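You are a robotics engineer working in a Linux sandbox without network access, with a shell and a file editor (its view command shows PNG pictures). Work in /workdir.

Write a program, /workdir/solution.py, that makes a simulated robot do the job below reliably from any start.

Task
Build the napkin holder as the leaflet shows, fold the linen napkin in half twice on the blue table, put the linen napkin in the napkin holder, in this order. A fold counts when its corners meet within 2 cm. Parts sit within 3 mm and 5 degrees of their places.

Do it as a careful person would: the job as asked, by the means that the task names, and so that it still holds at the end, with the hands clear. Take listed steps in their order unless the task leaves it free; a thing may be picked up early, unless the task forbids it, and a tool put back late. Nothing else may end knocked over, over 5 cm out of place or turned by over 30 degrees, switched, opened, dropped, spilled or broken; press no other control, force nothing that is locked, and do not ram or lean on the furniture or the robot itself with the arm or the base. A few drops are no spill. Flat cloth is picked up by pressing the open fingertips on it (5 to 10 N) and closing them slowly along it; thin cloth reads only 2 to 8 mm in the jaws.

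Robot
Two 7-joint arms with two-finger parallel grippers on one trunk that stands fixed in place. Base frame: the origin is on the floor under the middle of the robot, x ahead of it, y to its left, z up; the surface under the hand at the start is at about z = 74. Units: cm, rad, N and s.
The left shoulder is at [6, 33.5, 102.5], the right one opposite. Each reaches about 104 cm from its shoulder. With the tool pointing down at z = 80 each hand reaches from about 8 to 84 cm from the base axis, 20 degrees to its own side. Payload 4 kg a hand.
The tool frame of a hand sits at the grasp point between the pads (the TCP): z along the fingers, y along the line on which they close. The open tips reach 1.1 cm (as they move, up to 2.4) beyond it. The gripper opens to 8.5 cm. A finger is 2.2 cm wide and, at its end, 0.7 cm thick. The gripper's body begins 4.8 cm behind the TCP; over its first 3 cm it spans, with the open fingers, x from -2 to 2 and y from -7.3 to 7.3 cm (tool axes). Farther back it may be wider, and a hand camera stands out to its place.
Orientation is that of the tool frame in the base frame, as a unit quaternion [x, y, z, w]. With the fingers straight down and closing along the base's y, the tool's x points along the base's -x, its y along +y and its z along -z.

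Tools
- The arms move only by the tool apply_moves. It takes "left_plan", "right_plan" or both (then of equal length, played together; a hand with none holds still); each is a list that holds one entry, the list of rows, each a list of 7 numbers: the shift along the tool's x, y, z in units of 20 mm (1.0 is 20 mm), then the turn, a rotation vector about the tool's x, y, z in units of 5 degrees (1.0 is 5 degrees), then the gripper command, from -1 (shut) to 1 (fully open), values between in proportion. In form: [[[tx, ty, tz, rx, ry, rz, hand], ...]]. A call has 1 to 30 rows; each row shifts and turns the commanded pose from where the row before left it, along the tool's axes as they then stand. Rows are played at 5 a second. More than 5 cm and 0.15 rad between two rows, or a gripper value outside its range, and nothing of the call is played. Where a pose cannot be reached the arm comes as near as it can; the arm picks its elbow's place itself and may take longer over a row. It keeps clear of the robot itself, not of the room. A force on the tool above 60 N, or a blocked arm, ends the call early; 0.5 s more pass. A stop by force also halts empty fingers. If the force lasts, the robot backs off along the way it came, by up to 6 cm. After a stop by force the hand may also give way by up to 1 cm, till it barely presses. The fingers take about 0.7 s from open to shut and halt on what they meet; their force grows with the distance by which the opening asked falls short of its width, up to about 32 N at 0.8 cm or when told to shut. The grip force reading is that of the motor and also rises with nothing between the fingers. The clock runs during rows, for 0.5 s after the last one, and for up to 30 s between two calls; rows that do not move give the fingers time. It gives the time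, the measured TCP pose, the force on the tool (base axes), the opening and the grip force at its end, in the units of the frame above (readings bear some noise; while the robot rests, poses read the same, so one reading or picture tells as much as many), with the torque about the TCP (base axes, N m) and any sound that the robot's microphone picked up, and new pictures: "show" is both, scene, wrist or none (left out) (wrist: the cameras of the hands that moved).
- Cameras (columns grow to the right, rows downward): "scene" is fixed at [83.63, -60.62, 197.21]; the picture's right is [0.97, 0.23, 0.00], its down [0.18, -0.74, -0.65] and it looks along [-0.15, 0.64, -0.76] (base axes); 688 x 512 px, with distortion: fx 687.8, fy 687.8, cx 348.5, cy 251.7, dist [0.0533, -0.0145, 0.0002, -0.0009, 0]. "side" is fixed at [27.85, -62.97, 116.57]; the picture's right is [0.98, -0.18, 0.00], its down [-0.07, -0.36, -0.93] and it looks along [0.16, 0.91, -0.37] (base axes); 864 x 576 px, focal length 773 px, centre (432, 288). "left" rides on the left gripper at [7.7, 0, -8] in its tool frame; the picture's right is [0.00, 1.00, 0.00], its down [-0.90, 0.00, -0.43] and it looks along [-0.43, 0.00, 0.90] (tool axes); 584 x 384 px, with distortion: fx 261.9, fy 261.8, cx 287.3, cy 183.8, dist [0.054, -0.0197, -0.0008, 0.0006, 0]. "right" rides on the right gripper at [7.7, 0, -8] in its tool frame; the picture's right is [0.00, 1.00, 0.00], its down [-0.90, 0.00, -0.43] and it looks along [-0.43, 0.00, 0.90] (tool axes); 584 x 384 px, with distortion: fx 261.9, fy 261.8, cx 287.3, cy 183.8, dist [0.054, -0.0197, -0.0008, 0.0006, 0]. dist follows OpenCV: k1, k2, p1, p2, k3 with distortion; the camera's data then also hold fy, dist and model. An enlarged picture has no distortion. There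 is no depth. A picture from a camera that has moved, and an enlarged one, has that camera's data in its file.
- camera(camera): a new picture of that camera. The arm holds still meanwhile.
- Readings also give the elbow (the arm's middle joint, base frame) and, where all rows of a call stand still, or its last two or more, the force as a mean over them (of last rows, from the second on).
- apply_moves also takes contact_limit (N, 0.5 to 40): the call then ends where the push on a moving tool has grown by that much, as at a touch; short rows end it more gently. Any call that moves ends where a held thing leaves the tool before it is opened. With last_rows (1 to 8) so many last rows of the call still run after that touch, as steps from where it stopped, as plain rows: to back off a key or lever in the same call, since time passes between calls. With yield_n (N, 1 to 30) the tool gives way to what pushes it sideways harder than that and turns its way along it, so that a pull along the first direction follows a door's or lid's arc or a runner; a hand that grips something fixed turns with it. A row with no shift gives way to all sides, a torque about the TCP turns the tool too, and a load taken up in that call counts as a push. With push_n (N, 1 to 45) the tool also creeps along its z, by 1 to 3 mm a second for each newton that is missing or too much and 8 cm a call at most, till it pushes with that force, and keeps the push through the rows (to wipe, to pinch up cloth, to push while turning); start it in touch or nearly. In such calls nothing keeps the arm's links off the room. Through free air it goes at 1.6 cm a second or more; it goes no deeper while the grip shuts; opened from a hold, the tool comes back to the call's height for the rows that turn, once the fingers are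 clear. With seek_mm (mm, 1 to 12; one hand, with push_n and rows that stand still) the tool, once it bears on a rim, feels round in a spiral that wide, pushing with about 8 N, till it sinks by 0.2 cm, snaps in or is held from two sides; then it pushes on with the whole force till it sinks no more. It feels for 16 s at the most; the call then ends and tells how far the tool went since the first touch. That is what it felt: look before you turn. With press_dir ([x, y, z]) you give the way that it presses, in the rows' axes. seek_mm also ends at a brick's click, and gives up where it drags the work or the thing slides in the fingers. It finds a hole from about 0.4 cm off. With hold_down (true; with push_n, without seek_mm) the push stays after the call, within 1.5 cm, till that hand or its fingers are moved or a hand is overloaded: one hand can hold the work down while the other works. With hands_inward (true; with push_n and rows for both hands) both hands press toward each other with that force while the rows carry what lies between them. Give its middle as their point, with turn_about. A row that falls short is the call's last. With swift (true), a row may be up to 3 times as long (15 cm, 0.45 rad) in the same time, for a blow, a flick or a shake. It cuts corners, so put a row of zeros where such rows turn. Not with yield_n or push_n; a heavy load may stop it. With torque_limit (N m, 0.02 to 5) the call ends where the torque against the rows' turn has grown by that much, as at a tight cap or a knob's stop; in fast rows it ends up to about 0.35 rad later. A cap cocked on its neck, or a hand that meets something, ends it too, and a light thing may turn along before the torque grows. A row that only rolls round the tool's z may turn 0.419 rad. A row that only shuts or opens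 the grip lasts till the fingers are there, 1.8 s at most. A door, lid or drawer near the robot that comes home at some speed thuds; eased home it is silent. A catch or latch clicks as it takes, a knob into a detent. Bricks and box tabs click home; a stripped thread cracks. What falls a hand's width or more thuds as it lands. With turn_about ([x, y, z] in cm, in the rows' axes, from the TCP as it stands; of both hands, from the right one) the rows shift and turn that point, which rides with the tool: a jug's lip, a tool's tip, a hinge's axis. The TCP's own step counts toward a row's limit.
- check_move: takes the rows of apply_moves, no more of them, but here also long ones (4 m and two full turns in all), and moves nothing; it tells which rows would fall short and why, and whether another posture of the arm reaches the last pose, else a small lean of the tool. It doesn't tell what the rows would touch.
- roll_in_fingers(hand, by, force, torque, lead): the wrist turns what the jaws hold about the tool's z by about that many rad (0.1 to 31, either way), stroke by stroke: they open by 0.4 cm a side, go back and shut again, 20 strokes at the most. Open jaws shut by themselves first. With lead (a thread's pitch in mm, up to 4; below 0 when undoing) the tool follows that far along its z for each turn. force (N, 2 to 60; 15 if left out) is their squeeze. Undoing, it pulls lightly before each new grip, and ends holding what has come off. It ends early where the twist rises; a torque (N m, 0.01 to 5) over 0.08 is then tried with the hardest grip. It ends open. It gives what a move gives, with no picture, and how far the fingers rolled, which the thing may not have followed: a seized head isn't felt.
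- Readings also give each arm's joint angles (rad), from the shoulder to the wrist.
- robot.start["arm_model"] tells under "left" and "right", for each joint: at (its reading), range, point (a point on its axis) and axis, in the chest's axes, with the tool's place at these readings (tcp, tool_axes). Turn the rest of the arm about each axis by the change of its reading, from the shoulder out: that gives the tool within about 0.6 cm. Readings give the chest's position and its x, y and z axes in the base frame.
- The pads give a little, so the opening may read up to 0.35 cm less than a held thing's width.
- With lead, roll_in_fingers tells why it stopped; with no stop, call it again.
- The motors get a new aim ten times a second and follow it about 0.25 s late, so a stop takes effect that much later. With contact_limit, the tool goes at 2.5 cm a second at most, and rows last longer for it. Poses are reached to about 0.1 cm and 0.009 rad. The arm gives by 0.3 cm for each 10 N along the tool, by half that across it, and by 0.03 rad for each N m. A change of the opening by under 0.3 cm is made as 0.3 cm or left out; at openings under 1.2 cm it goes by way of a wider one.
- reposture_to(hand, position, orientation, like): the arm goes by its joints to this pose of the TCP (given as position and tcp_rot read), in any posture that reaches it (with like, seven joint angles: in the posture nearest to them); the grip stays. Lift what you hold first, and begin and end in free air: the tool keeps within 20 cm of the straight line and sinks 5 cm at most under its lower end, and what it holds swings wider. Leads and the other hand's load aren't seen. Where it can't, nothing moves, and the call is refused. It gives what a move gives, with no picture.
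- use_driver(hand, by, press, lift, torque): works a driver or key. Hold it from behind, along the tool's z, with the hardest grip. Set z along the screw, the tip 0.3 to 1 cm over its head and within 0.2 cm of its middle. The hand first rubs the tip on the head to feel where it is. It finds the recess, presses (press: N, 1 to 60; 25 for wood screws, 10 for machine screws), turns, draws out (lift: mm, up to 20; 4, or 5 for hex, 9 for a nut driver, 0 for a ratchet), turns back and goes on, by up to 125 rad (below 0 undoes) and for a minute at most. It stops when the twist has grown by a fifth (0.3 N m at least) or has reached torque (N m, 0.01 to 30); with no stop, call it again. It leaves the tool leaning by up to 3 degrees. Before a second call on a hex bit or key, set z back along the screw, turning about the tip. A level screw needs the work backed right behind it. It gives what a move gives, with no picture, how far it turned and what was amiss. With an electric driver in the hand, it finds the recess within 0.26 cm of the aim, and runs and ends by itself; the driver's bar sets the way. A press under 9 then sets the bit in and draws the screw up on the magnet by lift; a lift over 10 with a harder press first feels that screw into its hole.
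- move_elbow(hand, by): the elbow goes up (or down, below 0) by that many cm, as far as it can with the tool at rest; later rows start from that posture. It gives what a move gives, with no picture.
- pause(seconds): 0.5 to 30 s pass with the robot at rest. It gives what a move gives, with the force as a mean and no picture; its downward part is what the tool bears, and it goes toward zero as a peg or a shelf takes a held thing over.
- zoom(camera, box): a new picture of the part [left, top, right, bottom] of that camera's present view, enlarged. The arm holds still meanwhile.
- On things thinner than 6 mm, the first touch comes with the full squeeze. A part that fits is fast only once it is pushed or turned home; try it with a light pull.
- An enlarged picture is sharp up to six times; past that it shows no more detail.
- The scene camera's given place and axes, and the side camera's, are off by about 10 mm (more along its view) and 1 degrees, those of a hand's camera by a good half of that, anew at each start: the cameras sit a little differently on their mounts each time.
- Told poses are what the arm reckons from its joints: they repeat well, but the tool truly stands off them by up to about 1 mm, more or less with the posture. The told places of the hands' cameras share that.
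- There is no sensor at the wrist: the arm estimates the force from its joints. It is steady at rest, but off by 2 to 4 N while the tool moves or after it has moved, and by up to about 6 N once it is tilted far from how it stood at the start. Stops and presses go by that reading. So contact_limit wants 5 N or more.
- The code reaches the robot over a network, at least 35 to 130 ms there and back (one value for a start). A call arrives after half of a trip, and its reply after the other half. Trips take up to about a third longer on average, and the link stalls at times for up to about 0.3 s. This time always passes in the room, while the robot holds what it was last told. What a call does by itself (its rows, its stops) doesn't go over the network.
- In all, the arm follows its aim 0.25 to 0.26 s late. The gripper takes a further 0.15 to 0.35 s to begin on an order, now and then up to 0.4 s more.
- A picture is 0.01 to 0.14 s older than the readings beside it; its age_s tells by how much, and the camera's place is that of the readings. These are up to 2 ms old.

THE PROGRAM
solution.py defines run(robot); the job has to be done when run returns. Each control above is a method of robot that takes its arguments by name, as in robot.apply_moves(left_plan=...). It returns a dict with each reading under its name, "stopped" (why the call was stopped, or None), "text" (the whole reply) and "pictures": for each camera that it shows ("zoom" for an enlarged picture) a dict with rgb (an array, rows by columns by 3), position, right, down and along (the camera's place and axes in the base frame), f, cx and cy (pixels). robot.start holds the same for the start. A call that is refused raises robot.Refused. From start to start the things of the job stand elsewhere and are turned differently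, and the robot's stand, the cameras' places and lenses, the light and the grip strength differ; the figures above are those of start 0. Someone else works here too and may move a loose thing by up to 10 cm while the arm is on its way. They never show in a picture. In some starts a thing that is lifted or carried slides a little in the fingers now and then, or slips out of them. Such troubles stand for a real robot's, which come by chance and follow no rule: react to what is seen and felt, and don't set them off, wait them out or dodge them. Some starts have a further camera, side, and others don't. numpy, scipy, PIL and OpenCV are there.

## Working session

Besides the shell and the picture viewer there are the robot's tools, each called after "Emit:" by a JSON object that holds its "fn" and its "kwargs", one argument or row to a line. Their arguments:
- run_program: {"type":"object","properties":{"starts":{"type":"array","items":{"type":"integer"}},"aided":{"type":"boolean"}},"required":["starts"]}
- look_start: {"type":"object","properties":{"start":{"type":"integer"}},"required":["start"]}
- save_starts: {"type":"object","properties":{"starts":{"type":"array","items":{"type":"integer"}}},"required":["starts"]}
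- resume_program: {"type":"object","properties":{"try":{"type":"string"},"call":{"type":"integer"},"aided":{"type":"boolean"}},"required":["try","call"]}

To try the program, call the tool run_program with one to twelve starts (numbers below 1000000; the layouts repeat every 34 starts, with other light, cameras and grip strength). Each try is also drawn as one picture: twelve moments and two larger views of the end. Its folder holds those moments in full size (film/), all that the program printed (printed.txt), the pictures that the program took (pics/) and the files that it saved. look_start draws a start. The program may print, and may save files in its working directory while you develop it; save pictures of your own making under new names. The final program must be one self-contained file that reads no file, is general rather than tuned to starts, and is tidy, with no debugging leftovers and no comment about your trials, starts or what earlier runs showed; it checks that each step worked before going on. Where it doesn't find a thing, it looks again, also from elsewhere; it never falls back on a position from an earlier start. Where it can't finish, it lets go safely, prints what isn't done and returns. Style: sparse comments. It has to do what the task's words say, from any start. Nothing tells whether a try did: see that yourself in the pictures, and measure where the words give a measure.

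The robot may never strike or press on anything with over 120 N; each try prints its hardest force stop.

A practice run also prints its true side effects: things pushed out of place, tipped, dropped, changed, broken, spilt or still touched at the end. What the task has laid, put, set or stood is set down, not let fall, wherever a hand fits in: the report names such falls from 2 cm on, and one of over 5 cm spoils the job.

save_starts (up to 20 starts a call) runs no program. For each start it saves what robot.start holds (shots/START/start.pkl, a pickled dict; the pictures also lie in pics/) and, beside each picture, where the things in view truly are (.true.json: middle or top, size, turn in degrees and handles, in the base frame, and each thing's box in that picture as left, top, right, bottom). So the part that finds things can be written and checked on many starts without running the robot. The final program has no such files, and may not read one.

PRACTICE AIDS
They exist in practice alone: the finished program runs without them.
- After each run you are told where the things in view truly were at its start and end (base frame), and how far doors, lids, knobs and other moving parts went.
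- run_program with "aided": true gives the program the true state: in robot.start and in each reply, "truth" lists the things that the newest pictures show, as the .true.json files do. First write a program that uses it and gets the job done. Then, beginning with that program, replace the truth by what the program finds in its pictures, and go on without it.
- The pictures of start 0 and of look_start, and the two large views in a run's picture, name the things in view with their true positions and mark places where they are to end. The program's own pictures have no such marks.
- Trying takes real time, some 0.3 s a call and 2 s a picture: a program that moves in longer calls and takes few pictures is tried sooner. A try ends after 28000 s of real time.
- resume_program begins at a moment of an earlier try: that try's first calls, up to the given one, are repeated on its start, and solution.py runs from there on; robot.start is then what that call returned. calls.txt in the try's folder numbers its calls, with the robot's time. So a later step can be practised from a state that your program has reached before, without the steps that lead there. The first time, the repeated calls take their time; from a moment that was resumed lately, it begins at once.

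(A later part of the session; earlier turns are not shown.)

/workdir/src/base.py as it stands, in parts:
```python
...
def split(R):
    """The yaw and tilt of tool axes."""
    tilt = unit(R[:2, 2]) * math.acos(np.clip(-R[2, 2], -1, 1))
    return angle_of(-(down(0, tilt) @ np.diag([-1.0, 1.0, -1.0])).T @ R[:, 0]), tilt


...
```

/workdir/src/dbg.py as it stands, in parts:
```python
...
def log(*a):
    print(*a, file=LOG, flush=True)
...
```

Emit:
{"fn": "run_program", "kwargs": {
  "starts": [120,113,133,106,116,111,137,139,141,144,146,153],
  "aided": true
}}

```text
start 120: the program ran to its end; ended at 879 s after 482 calls; force stops 0; side effects: none; picture: runs/062_start120/film.png
truly, at the start (base frame, cm): napkin holder middle [53.0, 15.3, 74.9], turned -92.0 degrees; corner post middle [42.3, 44.7, 76.4], turned 61.0 degrees; corner post middle [37.9, 44.9, 76.4], turned -21.0 degrees; corner post middle [47.3, 66.9, 76.4], turned -150.0 degrees; corner post middle [45.6, 62.5, 76.4], turned 42.0 degrees; side slat middle [48.6, 47.9, 75.8], turned 92.0 degrees; side slat middle [57.8, 42.0, 75.8], turned 86.0 degrees; side slat middle [65.5, 47.6, 75.8], turned 87.0 degrees; linen napkin middle [53.3, 77.5, 76.1], its own corners [[55.1, 74.6, 74.6], [62.3, 72.7, 74.2], [61.0, 77.3, 77.8], [39.6, 84.4, 74.3]], 22% lying open; blue table top [68.5, 49.0, 74.0], turned 180.0 degrees; napkin holder top [53.0, 15.3, 75.8], turned -92.0 degrees
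truly, at the end (base frame, cm): napkin holder middle [53.0, 11.4, 74.9], turned -91.0 degrees; corner post middle [41.0, 23.8, 77.0], turned 89.0 degrees; corner post middle [40.6, -0.6, 77.0], turned -1.0 degrees; corner post middle [65.1, -0.9, 77.0], turned 179.0 degrees; corner post middle [65.4, 23.5, 77.0], turned -1.0 degrees; side slat middle [52.8, -0.8, 76.7], turned 179.0 degrees; side slat middle [53.2, 23.6, 76.7], turned 179.0 degrees; side slat middle [65.2, 11.3, 76.7], turned 89.0 degrees; linen napkin middle [55.6, 45.0, 74.1], its own corners [[68.5, 62.6, 74.5], [67.3, 27.7, 74.3], [38.6, 27.2, 75.3], [38.6, 62.6, 74.2]], 90% lying open; blue table top [68.5, 49.0, 74.0], turned 180.0 degrees; napkin holder top [53.0, 11.4, 75.8], turned -91.0 degrees; leaflet middle [87.7, 30.3, 87.3], turned -84.0 degrees
Starting over: the napkin was not carried as planned
Starting over: a pinch came up empty
Stopped, because the napkin did not come to lie evenly folded in the holder. Not done: folding the napkin and putting it in.

start 113: the program ran to its end; ended at 894 s after 447 calls; force stops 0; side effects: none; picture: runs/062_start113/film.png
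truly, at the start (base frame, cm): napkin holder middle [54.1, 8.8, 74.9], turned -109.0 degrees; corner post middle [64.4, 29.9, 76.4], turned -43.0 degrees; corner post middle [52.3, 29.5, 76.4], turned -153.0 degrees; corner post middle [71.2, 39.2, 76.4], turned 159.0 degrees; corner post middle [51.0, 42.6, 76.4], turned 15.0 degrees; side slat middle [44.8, 44.3, 75.8], turned -104.0 degrees; side slat middle [61.4, 46.7, 75.8], turned 77.0 degrees; side slat middle [58.0, 62.2, 75.8], turned -2.0 degrees; linen napkin middle [54.7, 76.0, 76.0], its own corners [[56.5, 72.1, 74.1], [63.3, 69.0, 74.9], [61.3, 79.0, 76.3], [41.0, 79.4, 74.1]], 22% lying open; blue table top [68.5, 49.0, 74.0], turned 180.0 degrees; napkin holder top [54.1, 8.8, 75.8], turned -109.0 degrees
truly, at the end (base frame, cm): napkin holder middle [52.7, 5.1, 74.9], turned -95.0 degrees; corner post middle [39.5, -6.0, 77.0], turned -5.0 degrees; corner post middle [65.9, 16.3, 77.0], turned 175.0 degrees; corner post middle [63.9, -8.0, 77.0], turned 175.0 degrees; corner post middle [41.6, 18.3, 77.0], turned -5.0 degrees; side slat middle [64.9, 4.2, 76.7], turned -95.0 degrees; side slat middle [53.7, 17.3, 76.7], turned 175.0 degrees; side slat middle [51.7, -7.0, 76.7], turned -5.0 degrees; linen napkin middle [54.7, 34.7, 74.2], its own corners [[72.9, 42.9, 74.4], [71.5, 42.8, 74.1], [36.6, 42.5, 74.1], [37.5, 43.2, 74.6]], 51% lying open; blue table top [68.5, 49.0, 74.0], turned 180.0 degrees; napkin holder top [52.7, 5.1, 75.8], turned -95.0 degrees
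truly, parts that move: radio volume knob turns from 0 (shut) to 270 (open) degrees: 0 at the start, 0 to 0 on the way, 0 at the end; radio tuning knob turns from 0 (shut) to 270 (open) degrees: 0 at the start, 0 to 0 on the way, 0 at the end
Starting over: the napkin was not carried as planned
Starting over: the napkin was not carried as planned
Starting over: the first fold is not even
Starting over: the first fold is not even
Stopped, because the napkin did not come to lie evenly folded in the holder. Not done: folding the napkin and putting it in.

start 133: the program ran to its end; ended at 905 s after 444 calls; force stops 0; side effects: none; picture: runs/062_start133/film.png
truly, at the start (base frame, cm): napkin holder middle [47.4, 19.9, 74.9], turned -88.0 degrees; corner post middle [36.0, 55.2, 76.4], turned -133.0 degrees; corner post middle [34.8, 64.1, 76.4], turned -40.0 degrees; corner post middle [55.3, 43.4, 76.4], turned 180.0 degrees; corner post middle [43.2, 47.9, 76.4], turned -112.0 degrees; side slat middle [38.0, 69.6, 75.8], turned 4.0 degrees; side slat middle [30.0, 51.3, 75.8], turned 88.0 degrees; side slat middle [53.2, 57.2, 75.8], turned 52.0 degrees; linen napkin middle [44.7, 81.0, 76.0], its own corners [[46.5, 77.1, 74.1], [53.3, 74.0, 74.9], [51.3, 84.0, 76.3], [31.0, 84.4, 74.1]], 22% lying open; blue table top [58.5, 54.0, 74.0], turned 180.0 degrees; napkin holder top [47.4, 19.9, 75.8], turned -88.0 degrees; leaflet middle [76.6, 46.5, 87.3], turned -89.0 degrees
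truly, at the end (base frame, cm): napkin holder middle [47.8, 13.5, 74.9], turned -88.0 degrees; corner post middle [59.6, 26.1, 77.0], turned -178.0 degrees; corner post middle [60.5, 1.7, 77.0], turned 2.0 degrees; corner post middle [36.0, 0.9, 77.0], turned -178.0 degrees; corner post middle [35.3, 25.3, 77.0], turned -88.0 degrees; side slat middle [48.2, 1.3, 76.7], turned 2.0 degrees; side slat middle [47.4, 25.7, 76.7], turned -178.0 degrees; side slat middle [60.0, 13.9, 76.7], turned 92.0 degrees; linen napkin middle [37.9, 42.2, 74.0], its own corners [[20.8, 50.5, 73.0], [21.6, 49.8, 73.7], [56.0, 49.0, 74.1], [54.7, 51.4, 74.1]], 48% lying open; blue table top [58.5, 54.0, 74.0], turned 180.0 degrees; napkin holder top [47.8, 13.5, 75.8], turned -88.0 degrees
truly, parts that move: radio volume knob turns from 0 (shut) to 270 (open) degrees: 0 at the start, 0 to 0 on the way, 0 at the end
Starting over: the napkin was not carried as planned
Starting over: the napkin's end could not be taken
Stopped, because the napkin did not come to lie evenly folded in the holder. Not done: folding the napkin and putting it in.

start 106: the program ran to its end; ended at 761 s after 365 calls; force stops 0; side effects: none; picture: runs/062_start106/film.png
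truly, at the start (base frame, cm): napkin holder middle [55.4, 9.1, 74.9], turned -14.0 degrees; corner post middle [51.7, 32.1, 76.4], turned -56.0 degrees; corner post middle [57.3, 29.2, 76.4], turned 165.0 degrees; corner post middle [47.1, 63.3, 76.4], turned -107.0 degrees; corner post middle [53.1, 50.6, 76.4], turned -171.0 degrees; side slat middle [38.0, 39.7, 75.8], turned -94.0 degrees; side slat middle [62.8, 43.7, 75.8], turned -99.0 degrees; side slat middle [69.1, 48.2, 75.8], turned -94.0 degrees; linen napkin middle [54.1, 79.6, 76.0], its own corners [[55.6, 76.8, 74.3], [61.8, 72.4, 74.5], [50.7, 73.5, 74.1], [42.0, 89.4, 74.2]], 25% lying open; blue table top [68.5, 49.0, 74.0], turned 180.0 degrees; napkin holder top [55.4, 9.1, 75.8], turned -14.0 degrees
truly, at the end (base frame, cm): napkin holder middle [54.9, 6.7, 74.9], turned -4.0 degrees; corner post middle [68.0, 18.0, 77.0], turned -4.0 degrees; corner post middle [66.2, -6.3, 77.0], turned 176.0 degrees; corner post middle [41.8, -4.5, 77.0], turned -94.0 degrees; corner post middle [43.7, 19.8, 77.0], turned 176.0 degrees; side slat middle [42.8, 7.7, 76.7], turned -94.0 degrees; side slat middle [67.1, 5.8, 76.7], turned -94.0 degrees; side slat middle [55.8, 18.9, 76.7], turned -4.0 degrees; linen napkin middle [55.1, 8.0, 76.1], its own corners [[64.6, 15.2, 76.0], [64.5, 15.1, 75.9], [62.2, 15.0, 77.9], [64.5, 15.0, 76.3]], 25% lying open; blue table top [68.5, 49.0, 74.0], turned 180.0 degrees; napkin holder top [54.9, 6.7, 75.8], turned -4.0 degrees
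truly, parts that move: radio volume knob turns from 0 (shut) to 270 (open) degrees: 0 at the start, 0 to 0 on the way, 0 at the end
The holder is built, and the napkin lies in it, folded twice.

start 116: the program ran to its end; ended at 776 s after 412 calls; force stops 0; side effects: none; picture: runs/062_start116/film.png
truly, at the start (base frame, cm): napkin holder middle [50.4, 13.1, 74.9], turned 101.0 degrees; corner post middle [64.2, 54.6, 76.4], turned 90.0 degrees; corner post middle [55.7, 62.3, 76.4], turned -32.0 degrees; corner post middle [46.7, 65.7, 76.4], turned 75.0 degrees; corner post middle [38.9, 40.1, 76.4], turned 161.0 degrees; side slat middle [48.1, 52.4, 75.8], turned -91.0 degrees; side slat middle [52.4, 42.9, 75.8], turned -98.0 degrees; side slat middle [58.5, 48.5, 75.8], turned -95.0 degrees; linen napkin middle [53.8, 77.5, 75.9], its own corners [[55.7, 75.2, 74.1], [63.3, 72.1, 74.3], [58.8, 78.8, 78.6], [39.4, 83.2, 74.2]], 24% lying open; blue table top [63.5, 54.0, 74.0], turned 180.0 degrees; napkin holder top [50.4, 13.1, 75.8], turned 101.0 degrees
truly, at the end (base frame, cm): napkin holder middle [50.8, 11.1, 74.9], turned 93.0 degrees; corner post middle [62.3, 23.9, 77.0], turned 93.0 degrees; corner post middle [39.3, -1.7, 77.0], turned 3.0 degrees; corner post middle [63.6, -0.5, 77.0], turned 93.0 degrees; corner post middle [38.0, 22.7, 77.0], turned -177.0 degrees; side slat middle [38.6, 10.5, 76.7], turned -87.0 degrees; side slat middle [51.4, -1.1, 76.7], turned -177.0 degrees; side slat middle [50.2, 23.3, 76.7], turned -177.0 degrees; linen napkin middle [50.9, 12.5, 76.1], its own corners [[59.4, 20.4, 75.9], [59.8, 20.1, 75.9], [59.5, 20.6, 76.4], [59.6, 20.5, 76.3]], 26% lying open; blue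 table top [63.5, 54.0, 74.0], turned 180.0 degrees; napkin holder top [50.8, 11.1, 75.8], turned 93.0 degrees
truly, parts that move: radio volume knob turns from 0 (shut) to 270 (open) degrees: 0 at the start, 0 to 0 on the way, 0 at the end
The holder is built, and the napkin lies in it, folded twice.

start 111: the program ran to its end; ended at 782 s after 374 calls; force stops 0; side effects: none; picture: runs/062_start111/film.png
truly, at the start (base frame, cm): napkin holder middle [51.3, 14.3, 74.9], turned -86.0 degrees; corner post middle [53.4, 65.8, 76.4], turned -126.0 degrees; corner post middle [61.0, 38.8, 76.4], turned -100.0 degrees; corner post middle [55.8, 39.5, 76.4], turned -35.0 degrees; corner post middle [41.5, 55.5, 76.4], turned 61.0 degrees; side slat middle [55.1, 53.9, 75.8], turned -2.0 degrees; side slat middle [59.9, 34.0, 75.8], turned 179.0 degrees; side slat middle [58.8, 46.2, 75.8], turned -16.0 degrees; linen napkin middle [53.6, 87.6, 76.1], its own corners [[55.6, 84.3, 74.1], [63.0, 84.3, 74.7], [58.3, 90.6, 78.7], [38.9, 92.5, 74.1]], 25% lying open; blue table top [68.5, 54.0, 74.0], turned 180.0 degrees; napkin holder top [51.3, 14.3, 75.8], turned -86.0 degrees; leaflet middle [85.4, 52.2, 87.3], turned -89.0 degrees
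truly, at the end (base frame, cm): napkin holder middle [51.3, 10.4, 74.9], turned -89.0 degrees; corner post middle [63.2, 22.9, 77.0], turned -89.0 degrees; corner post middle [39.3, -2.0, 77.0], turned -89.0 degrees; corner post middle [63.8, -1.5, 77.0], turned 1.0 degrees; corner post middle [38.9, 22.4, 77.0], turned 91.0 degrees; side slat middle [51.0, 22.6, 76.7], turned 1.0 degrees; side slat middle [51.6, -1.7, 76.7], turned -179.0 degrees; side slat middle [63.5, 10.7, 76.7], turned -89.0 degrees; linen napkin middle [51.7, 12.2, 76.1], its own corners [[60.0, 20.2, 76.8], [61.0, 19.2, 75.9], [60.9, 19.6, 76.4], [60.1, 19.8, 76.4]], 26% lying open; blue table top [68.5, 54.0, 74.0], turned 180.0 degrees; napkin holder top [51.3, 10.4, 75.8], turned -89.0 degrees; leaflet middle [85.4, 52.2, 87.3], turned -89.0 degrees
truly, parts that move: radio volume knob turns from 0 (shut) to 270 (open) degrees: 0 at the start, 0 to 0 on the way, 0 at the end
Starting over: a pinch came up empty
The holder is built, and the napkin lies in it, folded twice.

start 137: the program ran to its end; ended at 1074 s after 506 calls; force stops 0; side effects: none; picture: runs/062_start137/film.png
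truly, at the start (base frame, cm): napkin holder middle [52.7, 14.7, 74.9], turned -83.0 degrees; corner post middle [71.6, 42.9, 76.4], turned -47.0 degrees; corner post middle [45.4, 62.6, 76.4], turned -75.0 degrees; corner post middle [49.8, 35.0, 76.4], turned -155.0 degrees; corner post middle [42.7, 48.8, 76.4], turned 73.0 degrees; side slat middle [51.8, 51.8, 75.8], turned -96.0 degrees; side slat middle [59.0, 46.3, 75.8], turned -75.0 degrees; side slat middle [66.7, 59.6, 75.8], turned -93.0 degrees; linen napkin middle [60.6, 77.9, 76.3], its own corners [[62.2, 74.8, 74.3], [63.0, 66.6, 74.1], [67.4, 72.1, 79.4], [46.5, 84.6, 74.1]], 24% lying open; blue table top [68.5, 49.0, 74.0], turned 180.0 degrees; napkin holder top [52.7, 14.7, 75.8], turned -83.0 degrees
truly, at the end (base frame, cm): napkin holder middle [53.2, 9.1, 74.9], turned -87.0 degrees; corner post middle [66.1, -2.3, 77.0], turned -87.0 degrees; corner post middle [41.7, -3.8, 77.0], turned -87.0 degrees; corner post middle [40.3, 20.6, 77.0], turned -177.0 degrees; corner post middle [64.6, 22.1, 77.0], turned 93.0 degrees; side slat middle [53.9, -3.0, 76.7], turned -177.0 degrees; side slat middle [65.4, 9.9, 76.7], turned -86.0 degrees; side slat middle [52.5, 21.3, 76.7], turned -177.0 degrees; linen napkin middle [48.2, 38.7, 74.0], its own corners [[31.6, 47.1, 72.2], [33.2, 45.5, 72.7], [65.9, 46.6, 74.1], [65.7, 47.2, 74.1]], 48% lying open; blue table top [68.5, 49.0, 74.0], turned 180.0 degrees; napkin holder top [53.2, 9.1, 75.8], turned -87.0 degrees
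Starting over: a pinch came up empty
Starting over: the napkin's end could not be taken
Stopped, because the napkin did not come to lie evenly folded in the holder. Not done: folding the napkin and putting it in.

start 139: the program ran to its end; ended at 654 s after 323 calls; force stops 0; side effects: none; picture: runs/062_start139/film.png
truly, at the start (base frame, cm): napkin holder middle [55.9, 12.4, 74.9], turned -78.0 degrees; corner post middle [65.3, 41.4, 76.4], turned -143.0 degrees; corner post middle [40.8, 61.2, 76.4], turned -53.0 degrees; corner post middle [59.9, 45.1, 76.4], turned -68.0 degrees; corner post middle [59.7, 34.3, 76.4], turned 40.0 degrees; side slat middle [48.3, 47.6, 75.8], turned -93.0 degrees; side slat middle [44.8, 43.6, 75.8], turned -91.0 degrees; side slat middle [53.5, 43.0, 75.8], turned -80.0 degrees; linen napkin middle [52.5, 81.9, 76.2], its own corners [[54.8, 78.7, 74.2], [61.4, 77.3, 74.4], [58.7, 82.7, 79.0], [38.1, 86.2, 74.3]], 23% lying open; blue table top [68.5, 49.0, 74.0], turned 180.0 degrees; napkin holder top [55.9, 12.4, 75.8], turned -78.0 degrees
truly, at the end (base frame, cm): napkin holder middle [56.5, 5.8, 74.9], turned -89.0 degrees; corner post middle [68.5, 18.2, 77.0], turned -179.0 degrees; corner post middle [44.2, 17.8, 77.0], turned -89.0 degrees; corner post middle [44.5, -6.6, 77.0], turned -89.0 degrees; corner post middle [69.0, -6.2, 77.0], turned 1.0 degrees; side slat middle [56.8, -6.4, 76.7], turned -179.0 degrees; side slat middle [56.4, 18.0, 76.7], turned -179.0 degrees; side slat middle [68.7, 6.0, 76.7], turned -89.0 degrees; linen napkin middle [57.6, 6.8, 76.0], its own corners [[66.8, 14.0, 76.0], [66.7, 13.7, 75.9], [65.9, 14.3, 77.1], [66.4, 14.0, 76.3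]], 25% lying open; blue table top [68.5, 49.0, 74.0], turned 180.0 degrees; napkin holder top [56.5, 5.8, 75.8], turned -89.0 degrees
truly, parts that move: radio volume knob turns from 0 (shut) to 270 (open) degrees: 0 at the start, 0 to 0 on the way, 0 at the end
The holder is built, and the napkin lies in it, folded twice.

start 141: the program ran to its end; ended at 751 s after 391 calls; force stops 0; side effects: none; picture: runs/062_start141/film.png
truly, at the start (base frame, cm): napkin holder middle [55.4, 14.0, 74.9], turned -18.0 degrees; corner post middle [58.3, 52.7, 76.4], turned 132.0 degrees; corner post middle [57.2, 47.6, 76.4], turned 89.0 degrees; corner post middle [44.8, 64.2, 76.4], turned -20.0 degrees; corner post middle [38.3, 42.2, 76.4], turned 90.0 degrees; side slat middle [49.8, 45.6, 75.8], turned -101.0 degrees; side slat middle [43.1, 46.0, 75.8], turned 90.0 degrees; side slat middle [66.0, 54.3, 75.8], turned 86.0 degrees; linen napkin middle [57.4, 77.9, 76.3], its own corners [[59.1, 74.7, 74.2], [64.5, 70.0, 74.7], [64.4, 76.1, 79.0], [48.9, 86.5, 74.3]], 19% lying open; blue table top [68.5, 49.0, 74.0], turned 180.0 degrees; napkin holder top [55.4, 14.0, 75.8], turned -18.0 degrees; leaflet middle [85.5, 43.1, 87.3], turned -93.0 degrees
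truly, at the end (base frame, cm): napkin holder middle [54.4, 8.6, 74.9], turned -2.0 degrees; corner post middle [67.0, 20.4, 77.0], turned 178.0 degrees; corner post middle [66.2, -4.0, 77.0], turned 88.0 degrees; corner post middle [42.7, 21.3, 77.0], turned -2.0 degrees; corner post middle [41.8, -3.1, 77.0], turned 88.0 degrees; side slat middle [66.6, 8.2, 76.7], turned -92.0 degrees; side slat middle [54.8, 20.8, 76.7], turned 178.0 degrees; side slat middle [42.2, 9.1, 76.7], turned 88.0 degrees; linen napkin middle [54.2, 9.9, 76.0], its own corners [[63.2, 17.3, 75.9], [63.2, 17.1, 76.0], [63.2, 18.0, 76.1], [60.3, 15.0, 77.5]], 26% lying open; blue table top [68.5, 49.0, 74.0], turned 180.0 degrees; napkin holder top [54.4, 8.6, 75.8], turned -2.0 degrees; leaflet middle [85.5, 43.1, 87.3], turned -93.0 degrees
The holder is built, and the napkin lies in it, folded twice.

start 144: the program ran to its end; ended at 1050 s after 525 calls; force stops 0; side effects: none; picture: runs/062_start144/film.png
truly, at the start (base frame, cm): napkin holder middle [45.4, 16.2, 74.9], turned -85.0 degrees; corner post middle [46.0, 58.2, 76.4], turned -2.0 degrees; corner post middle [39.3, 68.2, 76.4], turned -81.0 degrees; corner post middle [66.4, 44.1, 76.4], turned 26.0 degrees; corner post middle [50.2, 41.3, 76.4], turned 151.0 degrees; side slat middle [38.1, 52.2, 75.8], turned -81.0 degrees; side slat middle [56.2, 46.8, 75.8], turned -81.0 degrees; side slat middle [61.6, 48.2, 75.8], turned -94.0 degrees; linen napkin middle [46.9, 74.8, 76.0], its own corners [[49.3, 72.6, 74.3], [56.0, 71.7, 74.9], [52.5, 61.8, 74.1], [31.3, 79.6, 74.2]], 31% lying open; blue table top [63.5, 49.0, 74.0], turned 180.0 degrees; napkin holder top [45.4, 16.2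, 75.8], turned -85.0 degrees
truly, at the end (base frame, cm): napkin holder middle [45.2, 13.2, 74.9], turned -85.0 degrees; corner post middle [32.0, 24.3, 77.0], turned 5.0 degrees; corner post middle [56.4, 26.4, 77.0], turned -85.0 degrees; corner post middle [34.1, 0.0, 77.0], turned 5.0 degrees; corner post middle [58.4, 2.1, 77.0], turned -175.0 degrees; side slat middle [57.4, 14.2, 76.7], turned -85.0 degrees; side slat middle [44.2, 25.3, 76.7], turned 5.0 degrees; side slat middle [46.2, 1.0, 76.7], turned -175.0 degrees; linen napkin middle [43.2, 43.8, 74.0], its own corners [[25.6, 51.7, 72.9], [60.4, 52.2, 74.1], [61.1, 51.8, 74.1], [26.7, 51.1, 73.4]], 49% lying open; blue table top [63.5, 49.0, 74.0], turned 180.0 degrees; napkin holder top [45.2, 13.2, 75.8], turned -85.0 degrees
truly, parts that move: radio volume knob turns from 0 (shut) to 270 (open) degrees: 0 at the start, 0 to 0 on the way, 0 at the end; radio tuning knob turns from 0 (shut) to 270 (open) degrees: 0 at the start, 0 to 0 on the way, 0 at the end
Starting over: the napkin's end could not be taken
Stopped, because the napkin did not come to lie evenly folded in the holder. Not done: folding the napkin and putting it in.

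start 146: the program ran to its end; ended at 885 s after 415 calls; force stops 0; side effects: none; picture: runs/062_start146/film.png
truly, at the start (base frame, cm): napkin holder middle [49.3, 13.2, 74.9], turned 89.0 degrees; corner post middle [46.1, 67.0, 76.4], turned -97.0 degrees; corner post middle [34.1, 41.8, 76.4], turned 1.0 degrees; corner post middle [35.6, 50.3, 76.4], turned -3.0 degrees; corner post middle [37.5, 33.6, 76.4], turned -18.0 degrees; side slat middle [50.9, 51.6, 75.8], turned -86.0 degrees; side slat middle [57.3, 47.9, 75.8], turned -87.0 degrees; side slat middle [46.2, 47.9, 75.8], turned -85.0 degrees; linen napkin middle [46.4, 79.3, 76.3], its own corners [[46.8, 76.6, 74.1], [53.4, 72.3, 74.4], [54.9, 74.7, 78.4], [37.2, 91.4, 74.3]], 20% lying open; blue table top [63.5, 49.0, 74.0], turned 180.0 degrees; napkin holder top [49.3, 13.2, 75.8], turned 89.0 degrees; leaflet middle [79.0, 36.1, 87.3], turned -88.0 degrees
truly, at the end (base frame, cm): napkin holder middle [49.3, 8.8, 74.9], turned 89.0 degrees; corner post middle [36.9, -3.3, 77.0], turned -91.0 degrees; corner post middle [61.6, 20.9, 77.0], turned -1.0 degrees; corner post middle [61.4, -3.5, 77.0], turned -1.0 degrees; corner post middle [37.2, 21.1, 77.0], turned -1.0 degrees; side slat middle [49.2, -3.4, 76.7], turned -1.0 degrees; side slat middle [37.1, 8.9, 76.7], turned -91.0 degrees; side slat middle [49.4, 21.0, 76.7], turned -1.0 degrees; linen napkin middle [33.0, 37.9, 73.7], its own corners [[28.5, 45.6, 69.9], [25.7, 45.4, 70.7], [26.0, 45.4, 70.4], [26.1, 45.3, 70.5]], 23% lying open; blue table top [63.5, 49.0, 74.0], turned 180.0 degrees; napkin holder top [49.3, 8.8, 75.8], turned 89.0 degrees
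truly, parts that move: radio volume knob turns from 0 (shut) to 270 (open) degrees: 0 at the start, 0 to 0 on the way, 0 at the end
Starting over: the napkin's end could not be taken
Stopped, because the napkin did not come to lie evenly folded in the holder. Not done: folding the napkin and putting it in.

start 153: the program ran to its end; ended at 708 s after 347 calls; force stops 0; side effects: none; picture: runs/062_start153/film.png
truly, at the start (base frame, cm): napkin holder middle [50.9, 13.4, 74.9], turned 78.0 degrees; corner post middle [42.0, 69.5, 76.4], turned -157.0 degrees; corner post middle [51.4, 36.4, 76.4], turned -43.0 degrees; corner post middle [37.6, 57.3, 76.4], turned -128.0 degrees; corner post middle [59.2, 42.9, 76.4], turned -42.0 degrees; side slat middle [46.9, 50.3, 75.8], turned 94.0 degrees; side slat middle [53.6, 53.1, 75.8], turned -98.0 degrees; side slat middle [63.9, 46.2, 75.8], turned 95.0 degrees; linen napkin middle [53.7, 85.9, 76.2], its own corners [[53.0, 82.6, 74.1], [58.9, 76.7, 74.8], [58.6, 76.3, 77.0], [44.0, 98.7, 74.2]], 22% lying open; blue table top [63.5, 54.0, 74.0], turned 180.0 degrees; napkin holder top [50.9, 13.4, 75.8], turned 78.0 degrees; leaflet middle [82.8, 51.5, 87.3], turned -96.0 degrees
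truly, at the end (base frame, cm): napkin holder middle [50.0, 11.0, 74.9], turned 87.0 degrees; corner post middle [38.6, 23.9, 77.0], turned 177.0 degrees; corner post middle [37.2, -0.4, 77.0], turned -93.0 degrees; corner post middle [62.9, 22.5, 77.0], turned -93.0 degrees; corner post middle [61.5, -1.8, 77.0], turned -4.0 degrees; side slat middle [49.3, -1.1, 76.7], turned 177.0 degrees; side slat middle [37.9, 11.7, 76.7], turned -93.0 degrees; side slat middle [50.7, 23.2, 76.7], turned 177.0 degrees; linen napkin middle [50.8, 12.4, 76.0], its own corners [[60.2, 19.4, 76.2], [60.4, 19.2, 76.0], [60.6, 19.3, 75.9], [60.4, 19.1, 76.2]], 26% lying open; blue table top [63.5, 54.0, 74.0], turned 180.0 degrees; napkin holder top [50.0, 11.0, 75.8], turned 87.0 degrees; leaflet middle [82.8, 51.5, 87.3], turned -96.0 degrees
truly, parts that move: radio volume knob turns from 0 (shut) to 270 (open) degrees: 0 at the start, 0 to 0 on the way, 0 at the end; radio tuning knob turns from 0 (shut) to 270 (open) degrees: 0 at the start, 0 to 0 on the way, 0 at the end
Starting over: a pinch came up empty
The holder is built, and the napkin lies in it, folded twice.
```

```bash
cd /workdir; cat > sc.py <<'EOF'
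import sys,re,glob
run=sys.argv[1]
for s in sys.argv[2:]:
    print('==',s)
    for l in open(f'runs/{run}_start{s}/log.txt'):
        if not re.search(r"corner \[|took|bumped|not even|be taken|stowed|F2|60 N|in the holder",l) or 'TRUE' in l: continue
        l=re.sub(r'array\(|\)|np.float64\(','',l.strip()); l=re.sub(r' +',' ',l).replace('[ ','[').replace(' ]',']'); l=re.sub(r'tips.*K ','K ',l); l=re.sub(r' c\d+ ',' ',l); l=re.sub(r'area \S+ M ','',l); l=re.sub(r' hidden \d+','',l)
        if 'took' in l and ('99.' in l or '100.' in l or ' 3.' in l.split('K')[0]): continue
        print(l[:190])
EOF
python3 sc.py 062 133 137 144 146
```

```text
== 133
[606s v67] corner [20.23 50.58] [55.72 51.2] 17.55 [4.26 3.95]
[620s v67] bumped 4 [-2.8 -1.3 -3.4] [-0.9 1.9 -0.9] [23.12 46.26 75.47] [21.65 37.47 75.93]
[640s v68] corner [20.21 50.54] [55.7 51.37] 17.55 [4.28 3.87]
[654s v68] bumped 4 [-3.9 -0.3 2.2] [-1.9 1.9 -2.2] [23.09 46.33 75.57] [21.45 37.39 75.76]
[674s v69] corner [20.02 50.77] [55.51 51.16] 17.55 [4.47 4.28]
[696s v70] took w 0.2 0.0 K [[20.8,50.4,75.9],[21.2,50.1,75.7],[56.1,49.0,74.1],[54.8,51.4,74.1]] top 76.0
[721s v71] corner [19.99 50.59] [55.49 51.18] 17.7 [4.49 4.2]
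[742s v72] took w 0.2 0.0 K [[20.6,50.2,75.9],[21.2,50.0,75.8],[56.1,49.0,74.1],[54.8,51.4,74.1]] top 76.0
[768s v73] corner [19.93 50.41] [55.42 51.1] 17.55 [4.56 4.22]
[790s v74] took w 0.2 0.0 K [[20.5,49.7,75.9],[21.3,49.7,75.8],[56.0,49.0,74.1],[54.7,51.4,74.1]] top 76.2
[814s v75] corner [19.88 50.39] [55.37 51.21] 17.51 [4.61 4.2]
[835s v76] took w 0.2 0.0 K [[20.5,49.6,75.8],[21.2,49.7,75.8],[56.0,49.0,74.1],[54.7,51.4,74.1]] top 75.9
[860s v77] corner [19.91 50.4] [55.4 51.19] 17.55 [4.58 4.18]
[880s v78] took w 0.2 0.0 K [[20.3,49.6,75.8],[21.1,49.7,75.8],[56.0,49.0,74.1],[54.7,51.4,74.1]] top 75.9
[890s v78] mishap the napkin's end could not be taken w 8.05 8.05
== 137
[779s v76] corner [30.29 46.94] [65.79 46.95] 17.39 [4.15 4.15]
[793s v76] bumped 4 [0.6 3.8 -0.9] [-2.7 1.9 0.] [33.13 42.66 75.65] [31.65 33.96 75.97]
[813s v77] corner [30.22 46.76] [65.72 46.97] 17.25 [4.23 4.13]
[827s v77] bumped 4 [2.6 1.8 1.] [-1. 2.7 0.1] [33.12 42.48 75.69] [31.31 33.93 76.11]
[847s v78] corner [30.12 46.76] [65.62 46.97] 17.4 [4.32 4.22]
[868s v79] took w 0.16 0.16 K [[32.8,46.9,76.2],[33.0,44.8,75.3],[65.9,46.6,74.1],[65.7,47.2,74.1]] top 76.4
[893s v80] corner [30.14 46.95] [65.64 46.95] 17.55 [4.3 4.3]
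[915s v81] took w 0.16 0.12 K [[31.9,47.1,76.1],[32.4,44.9,75.2],[65.9,46.6,74.1],[65.7,47.2,74.1]] top 77.0
[940s v82] corner [30.13 46.77] [65.63 46.92] 17.4 [4.32 4.24]
[960s v83] took w 0.2 0.0 K [[31.6,46.9,76.1],[32.3,44.9,75.4],[65.9,46.6,74.1],[65.7,47.2,74.1]] top 76.3
[985s v84] corner [30.12 46.76] [65.62 46.97] 17.52 [4.32 4.22]
[1005s v85] took w 0.2 0.0 K [[31.5,46.7,76.1],[32.3,44.8,75.3],[65.9,46.6,74.1],[65.7,47.2,74.1]] top 76.3
[1030s v86] corner [30.12 46.76] [65.62 46.97] 17.57 [4.32 4.22]
[1050s v87] took w 0.2 0.0 K [[31.5,46.8,76.1],[32.4,45.0,75.4],[65.9,46.6,74.1],[65.7,47.2,74.1]] top 76.1
[1061s v87] mishap the napkin's end could not be taken w 8.04 8.0
== 144
[841s v109] corner [25.21 52.09] [60.7 51.88] 16.95 [4.17 4.27]
[850s v109] bumped 2 [3.8 -1.6 -0.2] [2.8 -1.3 3.] [27.9 53.48 73.57] [26.45 34.23 75.04]
[867s v110] corner [25.17 52.09] [60.67 51.88] 17.05 [4.21 4.31]
[877s v110] bumped 2 [3.9 -1.6 0.4] [1.9 -0.5 2.3] [27.76 53.37 73.99] [26.4 34.06 75.03]
[896s v111] corner [25.08 52.09] [60.58 51.87] 17.1 [4.29 4.4]
[906s v111] bumped 2 [3.8 -3.5 0.8] [1.2 1.4 1.] [27.67 53.51 73.7] [26.16 34. 75.04]
[924s v112] corner [25.07 52.09] [60.57 51.89] 17.1 [4.3 4.4]
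[946s v113] took w 0.16 0.0 K [[26.5,51.5,75.8],[26.4,51.5,75.8],[61.2,51.8,74.1],[60.4,52.2,74.1]] top 76.3
[970s v114] corner [25.09 51.9] [60.59 51.89] 17.1 [4.28 4.29]
[980s v114] bumped 2 [3.8 -2.3 -0.2] [2.1 -0.8 2.4] [27.57 53.23 73.7] [26.04 34.13 75.07]
[998s v115] corner [25.07 52.09] [60.57 51.88] 17.11 [4.31 4.41]
[1007s v115] bumped 2 [4.5 -2.7 -0.5] [1.9 -0.3 1.2] [27.53 53.43 73.31] [26.1 34.24 74.64]
[1024s v116] corner [25.07 52.09] [60.57 51.88] 17.25 [4.3 4.4]
[1033s v116] bumped 2 [3.4 -1. 0.9] [1.7 -1.2 0.8] [27.31 53.52 74.12] [26. 33.83 75.11]
[1036s v116] mishap the napkin's end could not be taken w 8.0 8.03
== 146
[442s v44] corner [25.5 46.01] [61. 46.22] 17.25 [4.06 3.96]
[455s v44] bumped 4 [-0.1 -1.1 1.1] [0. 1.6 1.5] [28.29 41.77 75.14] [26.59 33.17 75.25]
[475s v45] corner [25.49 46.03] [60.99 46.12] 17.39 [4.07 4.02]
[489s v45] bumped 4 [-2.4 -0.6 -2.7] [-1.8 0.2 1.1] [28.11 41.75 75.6] [26.54 33.02 75.99]
[509s v46] corner [25.27 46.05] [60.77 46.05] 17.4 [4.28 4.28]
[529s v47] took w 0.2 0.2 K [[26.3,45.6,76.0],[26.3,45.5,75.9],[61.0,46.0,74.1],[60.7,46.0,74.8]] top 76.3
[538s v48] took w 0.2 0.2 K [[60.2,45.6,76.1],[60.7,45.4,76.0],[60.9,46.2,74.1],[60.8,46.3,74.4]] top 77.2
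[554s v50] seen [52.6 37.11] a 0.06 size 18.18 18.68 F2 max 0.7 x [-0.2 0.1 0.1 0.] y [0. -0.2 0. 0.1] z [74.3 74.8 74.1 74.2] top 75.7
[578s v52] seen [43.63 36.73] a -0.04 size 18.50 18.30 F2 max 0.8 x [0. 0.2 -0.1 -0.2] y [-0.1 0.1 0.1 -0.] z [74.3 74.8 74.1 74.2] top 75.6
[594s v53] seen [36.78 36.86] a 0.01 size 13.49 18.12 F2 max 2.7 x [-0.5 -0.6 1.1 0.] y [-0.1 0. 0.1 -0.1] z [72.9 73.5 71.4 71.9] top 75.5
[594s v53] corner [25.2 45.53] [43.1 45.69] 17.69 [4.35 4.19]
[614s v54] took w 0.23 0.48 K [[27.0,45.5,76.2],[27.4,45.6,76.3],[26.8,45.4,76.1],[26.8,45.4,76.2]] top 76.4
[641s v55] seen [36.78 36.88] a 0.00 size 13.35 18.15 F2 max 2.0 x [-0.3 -0.4 1.1 -0.5] y [0.2 0.2 -0.2 -0.1] z [73.2 73.7 72.4 72.9] top 75.4
[641s v55] corner [25.26 45.6] [43.16 45.61] 17.55 [4.3 4.3]
[661s v56] took w 0.23 0.48 K [[26.8,45.5,76.3],[27.2,45.5,76.3],[26.5,45.1,76.0],[26.6,45.3,76.2]] top 76.4
[688s v57] seen [36.63 36.88] a 0.00 size 13.05 18.15 F2 max 2.3 x [-0.4 -0.6 1.2 -0.4] y [0.2 0.1 -0.1 -0.1] z [72.7 73.3 71.9 72.3] top 75.3
[688s v57] corner [24.93 45.62] [42.83 45.6] 17.72 [4.63 4.63]
[708s v58] took w 0.23 0.56 K [[27.0,45.5,76.2],[27.3,45.5,76.3],[27.9,45.1,74.3],[26.7,45.3,76.1]] top 76.3
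[733s v59] seen [36.71 36.73] a 0.00 size 13.20 18.15 F2 max 2.2 x [-0.4 -0.5 1.3 -0.5] y [0.2 0.1 -0.2 -0.1] z [72.5 73.1 71.8 72.3] top 75.4
[733s v59] corner [25.11 45.6] [43.01 45.6] 17.7 [4.45 4.45]
[754s v60] took w 0.23 0.52 K [[26.9,45.5,76.2],[27.4,45.6,76.2],[27.4,45.5,73.9],[26.8,45.4,76.1]] top 76.3
[780s v61] seen [35.68 37.35] a 0.05 size 11.95 18.13 F2 max 2.9 x [-0.5 -1. 1.8 -0.4] y [0. -0.1 0.2 -0.2] z [70.3 70.7 70. 70.1] top 75.4
[780s v61] corner [22.97 45.53] [40.85 46.41] 17.53 [6.59 5.77]
[794s v62] seen [36.56 37.24] a 0.00 size 12.90 18.29 F2 max 2.5 x [-0.4 -0.7 1.4 -0.5] y [0. -0.1 0.2 -0.1] z [72.3 72.8 71.4 72.1] top 75.3
[794s v62] corner [24.68 45.9] [42.58 46.05] 17.67 [4.88 4.88]
[814s v63] took w 0.23 0.52 K [[26.6,45.7,76.1],[26.8,45.7,76.2],[28.8,45.0,75.5],[26.5,45.5,76.0]] top 76.4
[840s v64] seen [36.63 37.1] a 0.00 size 13.05 18.30 F2 max 2.0 x [-0.4 -0.5 1.3 -0.3] y [0.2 0.2 -0.3 -0.] z [72.3 72.7 71.9 72.2] top 75.3
[840s v64] corner [24.96 45.9] [42.86 45.9] 17.7 [4.6 4.6]
[860s v65] took w 0.23 0.52 K [[26.8,45.6,76.2],[27.1,45.7,76.2],[27.9,45.4,72.0],[26.8,45.5,76.1]] top 76.3
[871s v65] mishap the napkin's end could not be taken w 7.96 8.0
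```

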